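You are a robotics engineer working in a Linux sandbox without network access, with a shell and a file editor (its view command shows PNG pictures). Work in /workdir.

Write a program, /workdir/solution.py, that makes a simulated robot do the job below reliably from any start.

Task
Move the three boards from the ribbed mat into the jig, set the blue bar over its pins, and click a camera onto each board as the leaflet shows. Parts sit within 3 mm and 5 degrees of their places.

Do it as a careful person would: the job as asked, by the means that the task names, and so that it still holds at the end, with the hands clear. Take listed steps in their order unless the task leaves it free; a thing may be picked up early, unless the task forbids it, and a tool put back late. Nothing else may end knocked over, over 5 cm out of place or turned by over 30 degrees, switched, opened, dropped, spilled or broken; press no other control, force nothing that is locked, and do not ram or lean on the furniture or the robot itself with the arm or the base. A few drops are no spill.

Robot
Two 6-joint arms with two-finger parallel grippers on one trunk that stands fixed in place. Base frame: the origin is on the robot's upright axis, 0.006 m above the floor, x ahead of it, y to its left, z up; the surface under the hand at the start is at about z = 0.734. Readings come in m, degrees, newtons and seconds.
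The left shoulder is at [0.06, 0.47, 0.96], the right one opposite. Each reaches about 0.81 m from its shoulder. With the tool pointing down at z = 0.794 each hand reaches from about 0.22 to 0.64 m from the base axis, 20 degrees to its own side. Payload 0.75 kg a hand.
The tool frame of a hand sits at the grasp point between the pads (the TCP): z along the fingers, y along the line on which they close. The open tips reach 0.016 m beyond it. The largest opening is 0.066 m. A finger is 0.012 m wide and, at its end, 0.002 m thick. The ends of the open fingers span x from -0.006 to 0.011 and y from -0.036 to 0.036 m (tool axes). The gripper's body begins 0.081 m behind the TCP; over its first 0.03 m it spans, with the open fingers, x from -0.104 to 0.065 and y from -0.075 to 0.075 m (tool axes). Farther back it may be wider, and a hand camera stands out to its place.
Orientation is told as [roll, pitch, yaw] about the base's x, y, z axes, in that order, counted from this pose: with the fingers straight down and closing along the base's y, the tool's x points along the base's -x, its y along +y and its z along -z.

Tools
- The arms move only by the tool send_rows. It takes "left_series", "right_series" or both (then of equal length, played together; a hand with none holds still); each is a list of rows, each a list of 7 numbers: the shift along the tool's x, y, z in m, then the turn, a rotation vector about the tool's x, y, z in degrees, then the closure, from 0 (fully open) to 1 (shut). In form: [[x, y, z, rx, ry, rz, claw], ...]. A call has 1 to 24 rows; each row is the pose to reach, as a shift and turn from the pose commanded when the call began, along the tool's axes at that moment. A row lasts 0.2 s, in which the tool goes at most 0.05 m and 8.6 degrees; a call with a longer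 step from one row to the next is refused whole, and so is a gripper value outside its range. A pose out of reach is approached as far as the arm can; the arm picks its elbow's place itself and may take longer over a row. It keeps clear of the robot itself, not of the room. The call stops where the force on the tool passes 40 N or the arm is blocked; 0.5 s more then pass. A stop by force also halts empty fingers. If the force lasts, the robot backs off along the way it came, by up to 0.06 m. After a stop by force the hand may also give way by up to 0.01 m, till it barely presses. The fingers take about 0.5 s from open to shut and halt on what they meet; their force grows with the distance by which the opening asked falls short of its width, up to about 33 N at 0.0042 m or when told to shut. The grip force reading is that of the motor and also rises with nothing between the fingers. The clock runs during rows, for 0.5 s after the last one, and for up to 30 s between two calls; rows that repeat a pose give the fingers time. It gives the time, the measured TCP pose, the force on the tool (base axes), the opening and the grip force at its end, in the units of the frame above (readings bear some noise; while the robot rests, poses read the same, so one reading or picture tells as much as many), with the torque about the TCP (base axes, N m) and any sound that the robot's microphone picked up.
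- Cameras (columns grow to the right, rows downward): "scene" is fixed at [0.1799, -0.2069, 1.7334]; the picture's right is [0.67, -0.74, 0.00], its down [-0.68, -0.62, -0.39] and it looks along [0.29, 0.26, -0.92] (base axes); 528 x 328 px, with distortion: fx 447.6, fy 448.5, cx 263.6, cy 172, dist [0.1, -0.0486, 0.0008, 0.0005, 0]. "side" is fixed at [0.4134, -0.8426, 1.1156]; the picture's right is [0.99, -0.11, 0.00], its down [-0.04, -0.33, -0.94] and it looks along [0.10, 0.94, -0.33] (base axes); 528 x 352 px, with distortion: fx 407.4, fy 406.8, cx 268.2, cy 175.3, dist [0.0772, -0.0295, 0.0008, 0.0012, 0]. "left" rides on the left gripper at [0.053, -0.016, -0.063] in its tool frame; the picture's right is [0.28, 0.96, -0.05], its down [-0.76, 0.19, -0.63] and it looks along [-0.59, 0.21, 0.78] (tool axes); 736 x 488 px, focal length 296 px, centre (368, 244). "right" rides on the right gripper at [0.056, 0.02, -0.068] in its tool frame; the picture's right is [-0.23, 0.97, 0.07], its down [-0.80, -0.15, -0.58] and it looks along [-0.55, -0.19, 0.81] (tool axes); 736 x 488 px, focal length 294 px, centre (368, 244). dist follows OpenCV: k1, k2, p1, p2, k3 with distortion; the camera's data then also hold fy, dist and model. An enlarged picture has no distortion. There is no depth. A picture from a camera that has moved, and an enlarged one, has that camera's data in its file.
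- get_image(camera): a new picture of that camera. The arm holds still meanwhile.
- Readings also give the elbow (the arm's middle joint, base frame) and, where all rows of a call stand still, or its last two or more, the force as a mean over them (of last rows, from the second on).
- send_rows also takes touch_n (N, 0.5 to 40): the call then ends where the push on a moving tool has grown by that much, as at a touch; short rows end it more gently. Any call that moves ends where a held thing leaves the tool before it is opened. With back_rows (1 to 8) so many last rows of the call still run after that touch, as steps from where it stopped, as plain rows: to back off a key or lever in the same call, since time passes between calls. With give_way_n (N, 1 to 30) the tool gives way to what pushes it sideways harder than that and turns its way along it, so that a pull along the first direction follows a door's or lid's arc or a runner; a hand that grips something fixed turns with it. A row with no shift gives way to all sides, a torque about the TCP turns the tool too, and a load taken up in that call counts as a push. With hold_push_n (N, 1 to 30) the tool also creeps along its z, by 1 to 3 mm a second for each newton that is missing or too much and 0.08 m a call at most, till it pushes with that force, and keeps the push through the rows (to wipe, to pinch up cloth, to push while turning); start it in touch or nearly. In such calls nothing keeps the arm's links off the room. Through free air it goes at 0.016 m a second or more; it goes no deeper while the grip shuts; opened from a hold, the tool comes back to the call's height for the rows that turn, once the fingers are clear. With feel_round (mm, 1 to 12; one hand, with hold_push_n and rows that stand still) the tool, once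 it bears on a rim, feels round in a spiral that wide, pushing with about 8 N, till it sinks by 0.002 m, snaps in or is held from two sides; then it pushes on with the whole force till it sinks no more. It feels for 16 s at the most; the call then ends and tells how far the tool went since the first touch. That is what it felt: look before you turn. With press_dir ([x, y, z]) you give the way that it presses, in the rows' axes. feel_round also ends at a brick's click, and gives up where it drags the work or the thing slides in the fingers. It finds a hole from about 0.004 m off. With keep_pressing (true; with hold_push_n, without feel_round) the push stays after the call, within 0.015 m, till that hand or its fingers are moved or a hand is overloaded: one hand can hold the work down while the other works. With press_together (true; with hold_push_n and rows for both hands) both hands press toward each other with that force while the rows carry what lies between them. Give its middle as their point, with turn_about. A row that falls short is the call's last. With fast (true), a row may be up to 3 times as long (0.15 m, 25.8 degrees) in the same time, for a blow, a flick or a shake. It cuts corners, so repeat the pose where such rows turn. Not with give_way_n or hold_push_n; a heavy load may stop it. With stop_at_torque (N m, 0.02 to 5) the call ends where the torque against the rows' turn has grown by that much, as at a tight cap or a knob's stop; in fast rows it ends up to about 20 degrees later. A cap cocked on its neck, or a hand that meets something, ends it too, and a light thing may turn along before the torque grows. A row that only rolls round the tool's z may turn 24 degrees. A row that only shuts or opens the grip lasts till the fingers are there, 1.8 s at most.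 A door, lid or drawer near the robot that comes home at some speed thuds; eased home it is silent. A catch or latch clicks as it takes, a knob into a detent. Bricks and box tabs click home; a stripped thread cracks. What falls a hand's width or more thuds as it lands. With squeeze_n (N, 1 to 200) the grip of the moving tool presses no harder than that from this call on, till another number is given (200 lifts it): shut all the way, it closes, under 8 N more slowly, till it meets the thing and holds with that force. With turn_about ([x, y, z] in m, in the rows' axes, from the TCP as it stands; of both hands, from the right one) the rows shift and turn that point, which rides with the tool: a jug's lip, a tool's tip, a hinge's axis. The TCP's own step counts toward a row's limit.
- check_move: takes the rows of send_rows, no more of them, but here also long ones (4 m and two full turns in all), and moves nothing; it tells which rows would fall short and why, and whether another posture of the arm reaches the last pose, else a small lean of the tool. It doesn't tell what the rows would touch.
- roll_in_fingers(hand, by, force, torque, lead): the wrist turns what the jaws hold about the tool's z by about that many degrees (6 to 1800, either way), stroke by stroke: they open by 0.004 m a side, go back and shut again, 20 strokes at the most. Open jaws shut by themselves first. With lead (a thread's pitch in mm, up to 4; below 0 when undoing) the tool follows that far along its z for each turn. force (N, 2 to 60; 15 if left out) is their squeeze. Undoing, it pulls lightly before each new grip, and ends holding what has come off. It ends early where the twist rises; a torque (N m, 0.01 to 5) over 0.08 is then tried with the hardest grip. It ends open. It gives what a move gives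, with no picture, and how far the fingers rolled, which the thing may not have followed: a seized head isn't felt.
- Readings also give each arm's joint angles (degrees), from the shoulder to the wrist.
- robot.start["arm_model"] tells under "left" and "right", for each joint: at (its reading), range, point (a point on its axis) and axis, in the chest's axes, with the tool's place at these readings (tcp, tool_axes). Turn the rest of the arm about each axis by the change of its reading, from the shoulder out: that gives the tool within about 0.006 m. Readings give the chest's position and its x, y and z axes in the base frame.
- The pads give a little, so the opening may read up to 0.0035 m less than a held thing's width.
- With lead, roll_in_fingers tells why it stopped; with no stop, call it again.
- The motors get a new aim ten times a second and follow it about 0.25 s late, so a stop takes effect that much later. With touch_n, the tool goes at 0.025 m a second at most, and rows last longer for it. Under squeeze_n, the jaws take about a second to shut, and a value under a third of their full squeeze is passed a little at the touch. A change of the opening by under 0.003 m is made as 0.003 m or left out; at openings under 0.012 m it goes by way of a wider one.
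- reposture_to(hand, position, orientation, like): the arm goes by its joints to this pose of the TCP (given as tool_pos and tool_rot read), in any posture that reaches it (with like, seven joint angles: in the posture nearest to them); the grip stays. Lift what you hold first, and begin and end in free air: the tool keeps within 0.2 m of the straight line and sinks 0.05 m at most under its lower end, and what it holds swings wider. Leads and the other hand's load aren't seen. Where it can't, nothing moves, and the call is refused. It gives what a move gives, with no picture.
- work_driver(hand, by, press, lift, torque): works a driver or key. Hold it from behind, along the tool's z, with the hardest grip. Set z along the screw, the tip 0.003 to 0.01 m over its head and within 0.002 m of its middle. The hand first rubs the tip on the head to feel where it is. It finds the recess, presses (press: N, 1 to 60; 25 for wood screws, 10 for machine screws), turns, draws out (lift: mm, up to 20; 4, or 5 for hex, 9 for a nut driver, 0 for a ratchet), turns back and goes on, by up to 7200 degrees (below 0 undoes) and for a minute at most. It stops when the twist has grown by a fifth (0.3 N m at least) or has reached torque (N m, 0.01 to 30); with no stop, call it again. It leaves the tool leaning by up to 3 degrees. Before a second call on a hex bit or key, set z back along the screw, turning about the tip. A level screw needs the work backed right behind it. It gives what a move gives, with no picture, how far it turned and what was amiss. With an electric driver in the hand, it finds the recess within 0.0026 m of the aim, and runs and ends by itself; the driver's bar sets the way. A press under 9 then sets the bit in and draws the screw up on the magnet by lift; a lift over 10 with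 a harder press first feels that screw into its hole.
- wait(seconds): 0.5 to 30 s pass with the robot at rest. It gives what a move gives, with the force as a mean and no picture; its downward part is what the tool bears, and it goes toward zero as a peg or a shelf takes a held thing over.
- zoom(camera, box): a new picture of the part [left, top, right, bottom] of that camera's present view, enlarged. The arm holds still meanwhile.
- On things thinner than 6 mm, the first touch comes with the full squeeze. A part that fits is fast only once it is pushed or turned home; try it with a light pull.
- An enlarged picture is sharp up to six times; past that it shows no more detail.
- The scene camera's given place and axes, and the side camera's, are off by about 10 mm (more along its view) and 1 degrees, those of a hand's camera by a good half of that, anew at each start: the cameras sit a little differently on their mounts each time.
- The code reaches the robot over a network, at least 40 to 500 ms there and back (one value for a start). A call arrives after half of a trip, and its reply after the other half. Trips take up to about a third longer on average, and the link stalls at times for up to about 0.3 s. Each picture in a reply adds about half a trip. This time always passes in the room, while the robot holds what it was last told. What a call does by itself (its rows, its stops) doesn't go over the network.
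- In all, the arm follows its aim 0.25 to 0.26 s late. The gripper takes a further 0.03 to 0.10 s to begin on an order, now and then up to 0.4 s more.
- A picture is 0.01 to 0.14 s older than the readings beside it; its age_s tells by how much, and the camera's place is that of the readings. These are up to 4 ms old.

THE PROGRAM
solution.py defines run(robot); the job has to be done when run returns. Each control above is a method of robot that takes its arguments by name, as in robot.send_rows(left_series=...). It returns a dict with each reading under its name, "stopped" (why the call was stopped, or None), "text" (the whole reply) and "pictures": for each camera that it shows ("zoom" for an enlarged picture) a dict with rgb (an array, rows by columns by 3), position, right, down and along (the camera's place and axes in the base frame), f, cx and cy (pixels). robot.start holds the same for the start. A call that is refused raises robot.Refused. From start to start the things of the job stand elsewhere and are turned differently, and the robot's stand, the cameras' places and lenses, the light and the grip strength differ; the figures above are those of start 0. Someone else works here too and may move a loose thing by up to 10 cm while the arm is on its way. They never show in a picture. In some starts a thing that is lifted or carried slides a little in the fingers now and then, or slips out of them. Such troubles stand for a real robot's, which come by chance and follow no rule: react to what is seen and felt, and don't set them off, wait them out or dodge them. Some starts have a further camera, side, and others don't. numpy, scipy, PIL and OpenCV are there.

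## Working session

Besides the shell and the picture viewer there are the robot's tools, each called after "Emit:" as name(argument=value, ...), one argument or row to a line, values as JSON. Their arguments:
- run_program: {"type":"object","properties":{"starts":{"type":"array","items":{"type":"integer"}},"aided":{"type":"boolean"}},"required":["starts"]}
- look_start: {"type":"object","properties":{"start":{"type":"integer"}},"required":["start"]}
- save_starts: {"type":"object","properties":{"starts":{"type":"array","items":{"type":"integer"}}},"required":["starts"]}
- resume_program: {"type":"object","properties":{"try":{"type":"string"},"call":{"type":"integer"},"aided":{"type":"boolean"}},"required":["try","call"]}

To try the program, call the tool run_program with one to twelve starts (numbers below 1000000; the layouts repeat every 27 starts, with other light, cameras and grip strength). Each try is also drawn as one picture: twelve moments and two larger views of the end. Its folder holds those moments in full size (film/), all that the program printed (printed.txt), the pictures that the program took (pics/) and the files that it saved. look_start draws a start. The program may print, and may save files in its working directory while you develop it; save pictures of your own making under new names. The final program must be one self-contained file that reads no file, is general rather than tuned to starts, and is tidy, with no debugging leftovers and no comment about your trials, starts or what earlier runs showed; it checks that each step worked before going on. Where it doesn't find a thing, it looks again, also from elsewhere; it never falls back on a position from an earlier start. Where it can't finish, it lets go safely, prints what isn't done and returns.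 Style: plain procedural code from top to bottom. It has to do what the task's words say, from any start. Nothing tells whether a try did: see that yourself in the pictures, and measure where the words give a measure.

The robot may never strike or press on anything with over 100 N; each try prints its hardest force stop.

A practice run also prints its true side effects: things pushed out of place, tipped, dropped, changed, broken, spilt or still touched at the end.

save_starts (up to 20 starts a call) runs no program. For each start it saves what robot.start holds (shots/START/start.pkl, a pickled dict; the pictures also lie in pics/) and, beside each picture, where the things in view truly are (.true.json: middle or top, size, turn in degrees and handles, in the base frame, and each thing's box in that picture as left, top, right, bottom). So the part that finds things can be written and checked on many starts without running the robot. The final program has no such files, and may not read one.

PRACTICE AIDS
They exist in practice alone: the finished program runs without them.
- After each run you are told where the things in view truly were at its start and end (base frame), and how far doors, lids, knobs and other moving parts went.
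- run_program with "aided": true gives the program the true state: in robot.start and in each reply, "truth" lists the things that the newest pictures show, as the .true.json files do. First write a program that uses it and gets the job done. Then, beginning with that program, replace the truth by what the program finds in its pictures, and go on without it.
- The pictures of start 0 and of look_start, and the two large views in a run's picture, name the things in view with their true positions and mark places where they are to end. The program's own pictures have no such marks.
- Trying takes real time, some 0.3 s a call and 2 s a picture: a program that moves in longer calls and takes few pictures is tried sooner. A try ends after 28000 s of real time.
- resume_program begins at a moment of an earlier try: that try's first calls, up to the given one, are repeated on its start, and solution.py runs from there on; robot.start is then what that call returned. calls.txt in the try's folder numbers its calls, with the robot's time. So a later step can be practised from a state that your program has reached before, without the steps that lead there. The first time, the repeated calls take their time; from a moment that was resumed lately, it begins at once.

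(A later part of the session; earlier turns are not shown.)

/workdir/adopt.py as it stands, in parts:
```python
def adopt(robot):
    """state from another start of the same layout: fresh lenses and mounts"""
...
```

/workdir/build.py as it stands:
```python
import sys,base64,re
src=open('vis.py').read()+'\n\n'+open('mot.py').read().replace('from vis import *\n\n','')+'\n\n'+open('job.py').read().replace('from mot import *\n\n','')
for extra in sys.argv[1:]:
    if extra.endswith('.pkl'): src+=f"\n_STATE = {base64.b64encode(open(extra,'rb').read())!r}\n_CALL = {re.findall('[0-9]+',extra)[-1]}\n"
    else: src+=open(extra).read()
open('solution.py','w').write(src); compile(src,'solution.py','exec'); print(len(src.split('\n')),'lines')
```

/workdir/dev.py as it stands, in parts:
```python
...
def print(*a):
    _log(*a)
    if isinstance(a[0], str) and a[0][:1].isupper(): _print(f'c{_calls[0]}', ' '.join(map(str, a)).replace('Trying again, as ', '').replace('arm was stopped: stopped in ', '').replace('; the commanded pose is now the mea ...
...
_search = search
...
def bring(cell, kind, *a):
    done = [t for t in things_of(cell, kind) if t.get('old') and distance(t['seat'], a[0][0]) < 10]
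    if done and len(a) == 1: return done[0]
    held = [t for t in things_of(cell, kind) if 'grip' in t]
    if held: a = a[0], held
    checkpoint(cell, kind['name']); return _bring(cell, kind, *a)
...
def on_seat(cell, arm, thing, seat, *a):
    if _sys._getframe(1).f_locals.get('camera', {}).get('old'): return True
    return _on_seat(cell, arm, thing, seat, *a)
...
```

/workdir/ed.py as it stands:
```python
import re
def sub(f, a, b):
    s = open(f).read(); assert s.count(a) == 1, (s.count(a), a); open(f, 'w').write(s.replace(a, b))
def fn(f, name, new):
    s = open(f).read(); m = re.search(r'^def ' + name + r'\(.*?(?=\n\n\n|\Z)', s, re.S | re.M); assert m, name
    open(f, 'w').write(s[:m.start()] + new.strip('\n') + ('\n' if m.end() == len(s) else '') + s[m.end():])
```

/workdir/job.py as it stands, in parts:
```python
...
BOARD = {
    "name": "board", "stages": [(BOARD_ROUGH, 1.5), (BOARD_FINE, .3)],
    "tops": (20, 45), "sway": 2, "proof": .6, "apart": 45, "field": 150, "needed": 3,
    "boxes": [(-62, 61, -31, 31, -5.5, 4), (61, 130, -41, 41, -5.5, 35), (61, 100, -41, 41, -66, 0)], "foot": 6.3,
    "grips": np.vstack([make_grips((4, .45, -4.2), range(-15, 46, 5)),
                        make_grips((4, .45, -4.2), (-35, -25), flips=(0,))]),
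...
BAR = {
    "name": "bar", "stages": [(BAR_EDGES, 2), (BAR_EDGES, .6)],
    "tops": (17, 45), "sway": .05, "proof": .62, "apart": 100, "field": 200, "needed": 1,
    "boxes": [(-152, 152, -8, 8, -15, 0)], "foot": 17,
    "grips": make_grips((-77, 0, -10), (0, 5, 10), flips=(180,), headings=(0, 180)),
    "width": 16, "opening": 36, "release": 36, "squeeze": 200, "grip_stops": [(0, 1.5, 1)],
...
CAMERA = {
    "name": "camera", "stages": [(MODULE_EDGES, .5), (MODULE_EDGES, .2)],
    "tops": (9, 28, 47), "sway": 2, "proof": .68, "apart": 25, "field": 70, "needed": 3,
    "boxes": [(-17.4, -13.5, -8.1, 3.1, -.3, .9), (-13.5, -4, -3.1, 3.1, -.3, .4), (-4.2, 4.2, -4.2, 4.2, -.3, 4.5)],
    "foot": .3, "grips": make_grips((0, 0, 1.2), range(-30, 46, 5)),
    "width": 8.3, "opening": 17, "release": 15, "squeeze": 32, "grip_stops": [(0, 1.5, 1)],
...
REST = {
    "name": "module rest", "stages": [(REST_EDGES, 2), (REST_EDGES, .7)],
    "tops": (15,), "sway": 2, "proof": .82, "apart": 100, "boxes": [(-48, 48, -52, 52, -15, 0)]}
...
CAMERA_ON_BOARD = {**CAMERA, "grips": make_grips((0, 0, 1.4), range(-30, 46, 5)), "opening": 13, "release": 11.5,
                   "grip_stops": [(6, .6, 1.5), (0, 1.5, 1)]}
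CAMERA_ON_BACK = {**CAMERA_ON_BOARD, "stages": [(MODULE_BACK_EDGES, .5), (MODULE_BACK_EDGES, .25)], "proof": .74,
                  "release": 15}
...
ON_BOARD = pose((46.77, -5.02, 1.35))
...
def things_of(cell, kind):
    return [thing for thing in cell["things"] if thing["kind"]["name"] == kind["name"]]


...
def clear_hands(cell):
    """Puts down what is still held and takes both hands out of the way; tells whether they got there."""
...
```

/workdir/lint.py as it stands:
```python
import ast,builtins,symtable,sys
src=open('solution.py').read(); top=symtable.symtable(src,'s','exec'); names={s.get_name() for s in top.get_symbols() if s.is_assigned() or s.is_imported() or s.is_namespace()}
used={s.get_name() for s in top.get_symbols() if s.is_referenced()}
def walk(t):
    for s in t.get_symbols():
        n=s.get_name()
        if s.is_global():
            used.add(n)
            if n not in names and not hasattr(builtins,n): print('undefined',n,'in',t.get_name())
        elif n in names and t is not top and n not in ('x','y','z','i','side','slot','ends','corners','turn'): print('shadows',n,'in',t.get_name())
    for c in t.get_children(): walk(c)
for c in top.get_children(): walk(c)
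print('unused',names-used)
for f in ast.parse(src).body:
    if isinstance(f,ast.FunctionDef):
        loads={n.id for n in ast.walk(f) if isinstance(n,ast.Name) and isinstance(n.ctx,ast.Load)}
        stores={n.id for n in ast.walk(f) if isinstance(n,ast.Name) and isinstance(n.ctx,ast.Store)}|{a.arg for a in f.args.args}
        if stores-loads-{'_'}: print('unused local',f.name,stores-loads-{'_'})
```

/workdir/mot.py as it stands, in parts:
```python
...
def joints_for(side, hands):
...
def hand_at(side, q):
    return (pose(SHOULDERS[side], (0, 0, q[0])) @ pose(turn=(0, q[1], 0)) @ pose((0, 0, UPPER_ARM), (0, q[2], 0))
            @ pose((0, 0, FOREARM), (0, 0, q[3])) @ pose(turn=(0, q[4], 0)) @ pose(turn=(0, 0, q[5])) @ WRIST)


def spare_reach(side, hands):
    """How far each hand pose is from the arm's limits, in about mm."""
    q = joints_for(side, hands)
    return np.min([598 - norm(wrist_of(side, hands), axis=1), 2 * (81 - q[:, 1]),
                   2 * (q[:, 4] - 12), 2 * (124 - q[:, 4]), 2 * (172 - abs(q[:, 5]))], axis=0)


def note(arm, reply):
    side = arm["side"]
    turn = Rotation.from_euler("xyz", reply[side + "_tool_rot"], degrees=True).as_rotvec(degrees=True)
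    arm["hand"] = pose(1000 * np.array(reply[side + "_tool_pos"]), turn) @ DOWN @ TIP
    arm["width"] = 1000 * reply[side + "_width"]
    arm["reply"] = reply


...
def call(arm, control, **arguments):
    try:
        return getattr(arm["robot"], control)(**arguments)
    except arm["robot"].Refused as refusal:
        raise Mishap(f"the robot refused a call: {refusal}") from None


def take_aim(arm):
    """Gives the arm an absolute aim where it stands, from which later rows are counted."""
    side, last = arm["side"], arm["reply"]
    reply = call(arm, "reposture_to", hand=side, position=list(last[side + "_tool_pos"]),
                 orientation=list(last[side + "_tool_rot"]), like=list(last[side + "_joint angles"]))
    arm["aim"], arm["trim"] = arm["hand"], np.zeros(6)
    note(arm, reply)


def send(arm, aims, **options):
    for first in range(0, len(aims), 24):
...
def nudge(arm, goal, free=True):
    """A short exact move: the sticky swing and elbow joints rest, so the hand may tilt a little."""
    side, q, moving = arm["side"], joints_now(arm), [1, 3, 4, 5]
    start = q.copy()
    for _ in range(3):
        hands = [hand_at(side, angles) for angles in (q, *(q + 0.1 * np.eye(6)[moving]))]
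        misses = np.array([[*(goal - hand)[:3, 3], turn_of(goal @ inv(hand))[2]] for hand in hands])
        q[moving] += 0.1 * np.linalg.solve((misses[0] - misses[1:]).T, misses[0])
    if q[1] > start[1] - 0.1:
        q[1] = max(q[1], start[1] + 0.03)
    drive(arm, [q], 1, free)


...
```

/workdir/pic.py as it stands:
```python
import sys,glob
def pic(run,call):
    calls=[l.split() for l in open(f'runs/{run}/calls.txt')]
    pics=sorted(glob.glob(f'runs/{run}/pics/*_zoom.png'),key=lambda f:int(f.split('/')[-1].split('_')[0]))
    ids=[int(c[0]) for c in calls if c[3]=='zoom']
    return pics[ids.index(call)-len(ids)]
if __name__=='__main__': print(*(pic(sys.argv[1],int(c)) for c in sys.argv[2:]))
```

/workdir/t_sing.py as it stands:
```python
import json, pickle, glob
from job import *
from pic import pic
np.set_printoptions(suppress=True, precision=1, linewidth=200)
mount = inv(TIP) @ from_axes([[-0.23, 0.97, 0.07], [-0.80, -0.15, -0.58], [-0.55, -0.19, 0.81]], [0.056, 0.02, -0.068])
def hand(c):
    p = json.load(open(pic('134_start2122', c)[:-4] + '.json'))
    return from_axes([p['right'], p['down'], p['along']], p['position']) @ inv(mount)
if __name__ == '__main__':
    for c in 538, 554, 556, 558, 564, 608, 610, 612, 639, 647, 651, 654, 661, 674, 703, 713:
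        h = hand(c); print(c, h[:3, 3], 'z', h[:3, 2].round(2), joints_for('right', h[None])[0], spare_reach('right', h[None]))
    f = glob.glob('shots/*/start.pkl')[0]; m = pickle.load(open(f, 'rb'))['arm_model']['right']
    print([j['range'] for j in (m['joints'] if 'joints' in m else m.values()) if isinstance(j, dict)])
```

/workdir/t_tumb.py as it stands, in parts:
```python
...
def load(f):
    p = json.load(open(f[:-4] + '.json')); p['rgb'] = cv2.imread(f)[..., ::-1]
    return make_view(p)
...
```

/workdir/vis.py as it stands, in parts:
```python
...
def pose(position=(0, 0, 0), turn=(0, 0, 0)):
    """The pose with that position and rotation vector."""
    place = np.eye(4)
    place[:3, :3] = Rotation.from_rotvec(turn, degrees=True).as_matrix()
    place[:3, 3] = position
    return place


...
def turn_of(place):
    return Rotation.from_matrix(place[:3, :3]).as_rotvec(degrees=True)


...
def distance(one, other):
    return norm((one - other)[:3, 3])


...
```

View /workdir/v/a.png

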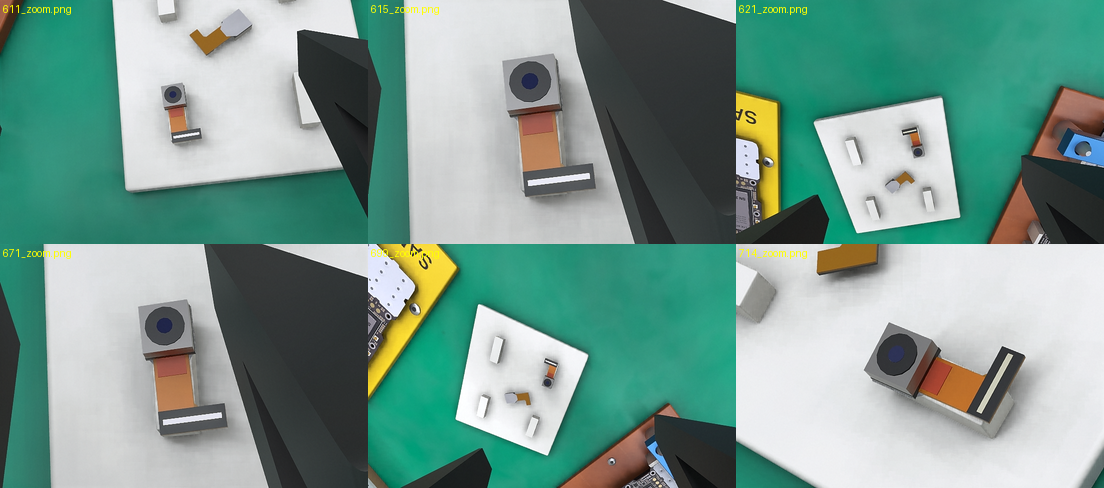

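```bash
cd /workdir; cat > t_sing2.py <<'EOF'
from t_sing import *
m = pickle.load(open(glob.glob('shots/*/start.pkl')[0], 'rb'))['arm_model']['right']
print(str({k: v for k, v in m.items() if k in ('at', 'range')} or m)[:700])
def solve(side, q, goal):
    q = q.copy(); moving = [1, 3, 4, 5]
    for _ in range(3):
        hands = [hand_at(side, a) for a in (q, *(q + 0.1 * np.eye(6)[moving]))]
        misses = np.array([[*(goal - h)[:3, 3], turn_of(goal @ inv(h))[2]] for h in hands])
        q[moving] += 0.1 * np.linalg.solve((misses[0] - misses[1:]).T, misses[0])
    return q
for c in 558, 612, 654:
    h = hand(c); q = joints_for('right', h[None])[0]
    for d in (0, 0, -3), (0, 0, -6), (2, 0, -10): print(c, d, solve('right', q, pose(d) @ h) - q)
rows = []; files = glob.glob('keep/1[0-3]*/moves.pkl') + glob.glob('runs/13[23]*/moves.pkl'); print(len(files))
for f in files:
    for mv in pickle.load(open(f, 'rb')):
        a, b = hand_at(mv['side'], mv['q0']), hand_at(mv['side'], mv['want'][-1])
        rows.append((mv['step'], abs(mv['want'][:, 3]).max(), distance(a, b), np.degrees(np.arccos(min(1, a[:3, 2] @ b[:3, 2]))), abs(mv['want'][-1] - mv['q0']).max(), mv['q0'][4], distance(b, hand_at(mv['side'], mv['q1'])), norm(turn_of(inv(b) @ hand_at(mv['side'], mv['q1'])))))
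r = np.array(rows); P = [50, 90, 99, 99.9, 100]
for step in 1, 12, 45:
    s = r[r[:, 0] == step]; print(step, len(s), 'q3', np.percentile(s[:, 1], P), 'miss', np.percentile(s[:, 6], P), np.percentile(s[:, 7], P))
s = r[r[:, 0] == 1]; print('dist', np.percentile(s[:, 2], P), 'tilt', np.percentile(s[:, 3], P), 'dq', np.percentile(s[:, 4], P), 'tilt/dist', np.percentile(10 * s[:, 3] / (s[:, 2] + 1), P))
EOF
python t_sing2.py
```

```text
{'at': [60.07, 12.44, 0.0, 69.97, 0.09, 98.81, 59.75], 'range': [[-175.0, 175.0], [-104.0, 70.0], [0.0, 0.0], [2.0, 178.0], [-175.0, 175.0], [-105.0, 126.0], [-175.0, 175.0]]}
558 (0, 0, -3) [ 0.   0.9  0.  -0.2  1.2  0.2]
558 (0, 0, -6) [ 0.   1.8  0.  -0.4  2.4  0.5]
558 (2, 0, -10) [ 0.   4.   0.  -0.6  6.3  0.7]
612 (0, 0, -3) [ 0.   0.9  0.  -0.2  1.1  0.3]
612 (0, 0, -6) [ 0.   1.8  0.  -0.4  2.3  0.5]
612 (2, 0, -10) [ 0.   3.9  0.  -0.7  6.1  0.8]
654 (0, 0, -3) [ 0.   0.6  0.  -0.8 -0.   1.1]
654 (0, 0, -6) [ 0.   1.2  0.  -1.7 -0.   2.2]
654 (2, 0, -10) [ 0.   2.3  0.  -4.3  0.5  5.4]
82
1 8830 q3 [ 16.8  46.   80.4 127.1 165.8] miss [ 1.6  3.9  7.6  9.7 44.3] [0.3 0.6 0.9 1.4 2.1]
12 6844 q3 [ 16.   44.7  84.3 131.7 165.5] miss [ 1.7  3.9 12.4 45.2 78.6] [0.3 0.6 1.5 2.9 6.1]
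45 4217 q3 [ 12.5  43.3  72.5 135.2 146.5] miss [  2.1   4.4   6.8  12.2 256.9] [ 0.4  0.7  1.   1.5 38.8]
dist [ 5.   9.2 13.6 24.9 55.8] tilt [0.3 0.7 1.4 3.4 4.7] dq [0.6 1.3 2.9 6.3 8.3] tilt/dist [0.6 1.6 2.  2.6 3.3]
```

```bash
cd /workdir && cat > t_sing3.py <<'EOF'
from t_sing import *
for f in sorted(glob.glob('keep/*/moves.pkl')):
    try: mvs = [mv for mv in pickle.load(open(f, 'rb')) if abs(mv['want'][:, 3]).max() > 100]
    except Exception: continue
    if mvs and int(f[5:8]) > 85:
        mv = max(mvs, key=lambda mv: abs(mv['want'][-1, 3])); h = hand_at(mv['side'], mv['want'][-1])
        print(f[5:-10], len(mvs), mv['side'], mv['want'][-1].round(), h[:3, 3].round(), h[:3, 2])
EOF
python t_sing3.py; cat > e6.py <<'EOF'
from ed import *
sub('mot.py', '''2 * (81 - q[:, 1]),
''', '''2 * (81 - q[:, 1]), 2 * (120 - abs(q[:, 3])),
''')
sub('mot.py', '''    if q[1] > start[1] - 0.1:
''', '''    if abs(q - start).max() > 10:
        q = joints_for(side, goal[None])[0]
    if q[1] > start[1] - 0.1:
''')
sub('mot.py', 'A short exact move: the sticky swing and elbow joints rest, so the hand may tilt a little.', 'A short exact move: the sticky swing and elbow joints rest, as long as that tilts the hand only a little.')
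fn('mot.py', 'take_aim', '''def take_aim(arm):
    """Gives the arm an absolute aim where it stands, from which later rows are counted; rights a reversed wrist."""
    side, last = arm["side"], arm["reply"]
    *upper_joints, roll, bend, twist = last[side + "_joint angles"]
    wrist = (roll, bend, twist) if bend > 0 else (roll % 360 - 180, -bend, twist % 360 - 180)
    reply = call(arm, "reposture_to", hand=side, position=list(last[side + "_tool_pos"]),
                 orientation=list(last[side + "_tool_rot"]), like=[*upper_joints, *wrist])
    arm["aim"], arm["trim"] = arm["hand"], np.zeros(6)
    note(arm, reply)
''')
EOF
python e6.py; cat adopt.py x_side2.py; python - <<'EOF'
import glob, re
print([d for d in sorted(glob.glob('/workdir/keep/*_start*')) if int(d.split('start')[1]) % 27 == 2122 % 27 and glob.glob(d + '/state*')])
EOF
```

```text
089_start108 7 right [  2.  45. 109. 126.  28.  30.] [ 541. -369.  761.] [ 0.6  0.4 -0.7]
089_start134 4 right [  32.   49.   99. -114.   23.  -46.] [ 551. -257.  765.] [ 0.7  0.  -0.7]
089_start150 9 right [  38.   40.  116. -131.   26.  -28.] [ 467. -246.  770.] [ 0.7  0.1 -0.7]
099_start162 15 right [ 14.  46. 116. 171.  35.   3.] [ 528. -331.  763.] [ 0.7  0.3 -0.6]
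099_start177 7 right [  39.   42.  118. -140.   35.  -17.] [ 466. -245.  771.] [ 0.8  0.2 -0.6]
099_start188 5 right [  32.   48.   99. -114.   23.  -46.] [ 551. -258.  765.] [ 0.7  0.  -0.7]
104_start199 6 right [ 46.  48. 104. 143.  67. 107.] [356.   5. 901.] [ 0.2  1.  -0. ]
104_start205 7 right [  7.  39. 127. 165.  34.   3.] [ 471. -387.  758.] [ 0.7  0.2 -0.7]
105_start215 4 right [  32.   48.   99. -113.   23.  -47.] [ 551. -258.  764.] [ 0.7  0.  -0.7]
105_start216 7 right [  2.  45. 109. 126.  28.  30.] [ 541. -369.  761.] [ 0.6  0.4 -0.7]
105_start217 2 right [ 47.  38. 118. 105.  20.  43.] [ 283. -119.  751.] [ 0.1  0.6 -0.8]
105_start231 8 right [  38.   40.  115. -130.   27.  -30.] [ 467. -246.  770.] [ 0.7  0.1 -0.7]
121_start231 1 right [  40.   25.  120. -105.   23.  -55.] [ 445. -250.  841.] [ 0.7  0.1 -0.7]
124_start1014 5 right [  40.   41.  114. -120.   29.  -33.] [ 467. -247.  770.] [ 0.7  0.1 -0.7]
124_start1015 7 right [  6.  42. 129. 166.  44.   1.] [ 471. -387.  759.] [ 0.7  0.3 -0.6]
124_start1025 8 right [  32.   48.   99. -114.   23.  -47.] [ 551. -257.  765.] [ 0.7  0.  -0.7]
124_start1041 8 right [  38.   40.  115. -130.   26.  -29.] [ 467. -246.  770.] [ 0.7  0.1 -0.7]
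124_start1068 7 right [  40.   41.  114. -121.   29.  -33.] [ 467. -246.  770.] [ 0.7  0.1 -0.7]
126_start1012 5 left [ -34.   59.   78. -117.   68.   53.] [447.  -6. 898.] [ 0. -1.  0.]
127_start1107 7 right [  2.  45. 108. 121.  26.  35.] [ 540. -368.  761.] [ 0.6  0.4 -0.7]
129_start2017 1 left [-52.  71.  32.  41.  51. 114.] [568.  -6. 842.] [ 0.7 -0.1 -0.7]
132_start2105 8 right [  32.   48.   99. -114.   24.  -47.] [ 551. -258.  765.] [ 0.7  0.  -0.7]
132_start2106 5 right [  2.  45. 109. 124.  27.  32.] [ 540. -368.  760.] [ 0.6  0.4 -0.7]
132_start2107 3 right [ 47.  38. 118. 105.  21.  42.] [ 282. -118.  751.] [ 0.1  0.6 -0.8]


def adopt(robot):
    """state from another start of the same layout: fresh lenses and mounts"""
    cell = restore(robot)
    for side, a in cell["arms"].items():
        a["lens"] = make_view(robot.get_image(camera=side)["pictures"][side])
        a["mount"] = inv(a["hand"]) @ a["lens"]["pose"]; a["heard"] = ""
        take_aim(a); open_to(a, WIDEST); set_opening(a, WIDEST); park(cell, a); calibrate(a)
    cell["things"] = [t for t in cell["things"] if t["kind"]["name"] != "camera"]
    return cell


def _run(robot):
    cell = restore(robot)
    for a in cell["arms"].values(): take_aim(a); open_to(a, WIDEST)
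    undone = ["board 1", "board 2", "board 3", "the bar", "camera 1", "camera 2", "camera 3"]
    global bring
    inner, lost = bring, [(pose((574, -3, 757)), "left"), (pose((420, -230, 800)), "right")]
    def bring(cell, kind, seats, *a):
        if kind is CAMERA and lost:
            return inner(cell, kind, seats, _search(cell, CAMERA_ON_BOARD, 1, *lost.pop(0)))
        return inner(cell, kind, seats, *a)
    try:
        work(cell, undone)
        print('Sample search', len(_search(cell, CAMERA_ON_BOARD, 1, pose((560, -470, 740)), "right")))
    except Mishap as mishap:
        print("Giving up, as", mishap)
    clear_hands(cell)
    print("Not done: " + ", ".join(undone) if undone else "Done.")
['/workdir/keep/104_start205', '/workdir/keep/124_start1015']
```

```bash
cd /workdir && sed -i 's/2 \* (120 - abs(q\[:, 3\]))/2 * (150 - abs(q[:, 3]))/' mot.py; grep "== state" keep/124_start1015/log.txt | tr '\n' ' '; S=$(grep "== state" keep/124_start1015/log.txt | grep " camera " | tail -1 | awk '{print $3}'); cat adopt.py > x_q3.py; cat >> x_q3.py <<'EOF'


def _run(robot):
    print('Joints', robot.start['right_joint angles'])
    cell = adopt(robot)
    print('Joints', cell['arms']['right']['reply']['right_joint angles'])
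    boards = sorted(things_of(cell, BOARD), key=lambda t: -t['seat'][1, 3]); bar = things_of(cell, BAR)[0]
    for b in boards[:2]: cell['things'].append({'kind': CAMERA, 'seat': b['seat'] @ ON_BOARD, 'place': cell['jig']['place'] @ b['seat'] @ ON_BOARD})
    for t in _search(cell, CAMERA_ON_BOARD, 2, things_of(cell, REST)[0]['place']):
        if t['kind'] is CAMERA_ON_BACK: t['aside'] = True
        else: t['kind'] = CAMERA
    camera = bring(cell, CAMERA, [boards[2]['seat'] @ ON_BOARD])
    print('Seated', on_seat(cell, cell['arms'][camera['side']], dict(camera), camera['seat']))
    clear_hands(cell)
EOF
python build.py dev.py keep/124_start1015/state$S.pkl x_q3.py
```

```text
== state 27 board cpu 13 == state 45 set_in cpu 25 == state 84 board cpu 30 == state 131 set_in cpu 43 == state 162 board cpu 49 == state 249 set_in cpu 64 == state 280 bar cpu 71 == state 294 set_in cpu 73 == state 336 camera cpu 82 == state 350 click_on cpu 88 == state 431 click_on cpu 104 == state 495 click_on cpu 115 == state 532 tamp cpu 122 == state 554 camera cpu 125 == state 569 click_on cpu 131 == state 593 camera cpu 143 == state 607 click_on cpu 146 == state 671 click_on cpu 158 == state 703 tamp cpu 167 1816 lines
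```

Emit:
resume_program(
  try="134_start2122",
  call=656,
)

```text
start 2122: the program ran to its end; ended at 1685 s after 68 calls; force stops 0; side effects: none; picture: runs/135_start2122/film.png
truly, at the start (base frame, m): terminal board middle [0.532, 0.316, 0.757], turned 94.0 degrees; terminal board middle [0.53, 0.2, 0.757], turned -86.0 degrees; terminal board middle [0.521, 0.104, 0.757], turned 79.0 degrees; hold-down bar middle [0.305, -0.229, 0.746], turned -84.0 degrees; scanner camera module middle [0.453, -0.345, 0.755], turned -74.0 degrees; scanner camera module middle [0.46, -0.391, 0.755], turned -71.0 degrees; scanner camera module middle [0.503, -0.33, 0.755], turned -90.0 degrees; scanner camera module middle [0.515, -0.379, 0.755], turned 101.0 degrees; third receipt printer middle [0.426, 0.123, 0.762], turned to -12.9 degrees (shut 0.0, open 40.0); module rest middle [0.484, -0.36, 0.745], turned -76.0 degrees; first receipt printer middle [0.436, 0.311, 0.762], turned to -12.9 degrees (shut 0.0, open 40.0); ribbed foam mat middle [0.557, 0.217, 0.745], turned -88.0 degrees
truly, at the end (base frame, m): terminal board middle [0.514, -0.103, 0.761], turned -101.0 degrees; terminal board middle [0.531, -0.013, 0.761], turned -101.0 degrees; terminal board middle [0.496, -0.194, 0.761], turned -100.0 degrees; hold-down bar middle [0.466, -0.095, 0.771], turned -101.0 degrees; scanner camera module middle [0.534, -0.208, 0.765], turned -101.0 degrees; scanner camera module middle [0.552, -0.118, 0.765], turned -101.0 degrees; scanner camera module middle [0.49, -0.354, 0.748], turned 45.0 degrees; module rest middle [0.484, -0.36, 0.745], turned -76.0 degrees; carton of sim holders middle [0.696, -0.494, 0.875], turned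 -131.0 degrees; carton of aerial films middle [0.697, -0.491, 0.82], turned -126.0 degrees; carton of coin cells middle [0.699, -0.487, 0.765], turned -121.0 degrees
truly, parts that move: third receipt printer turns from 0 (shut) to 40 (open) degrees: -12.9 at the start, -85 to 7.7 on the way, -0 at the end; first receipt printer turns from 0 (shut) to 40 (open) degrees: -12.9 at the start, -85 to 11.4 on the way, -0 at the end; second receipt printer turns from 0 (shut) to 40 (open) degrees: 0 at the start, -85 to 1.4 on the way, -0 at the end
c0 Joints [44.5, 55.0, 0.0, 66.4, 146.8, -104.6, 100.4]
c607 Joints [-10.8, -18.5, 0.0, 127.3, -0.3, 71.2, -11.0]
c659 Seated True
real 139 cpu 22
```

```bash
cd /workdir && grep "^plan" runs/135_start2122/log.txt; python build.py && python lint.py | grep -v "shadows edges\|shadows facing"; awk 'length > 120' solution.py | head; cp solution.py solution_136.py; cp job.py job_136.py; cp vis.py vis_136.py; cp mot.py mot_136.py
```

```text
plan camera [ 460.1 -340.6  753.1] cost 4.9 right lean 5 normal 
1639 lines
unused {'run'}
```

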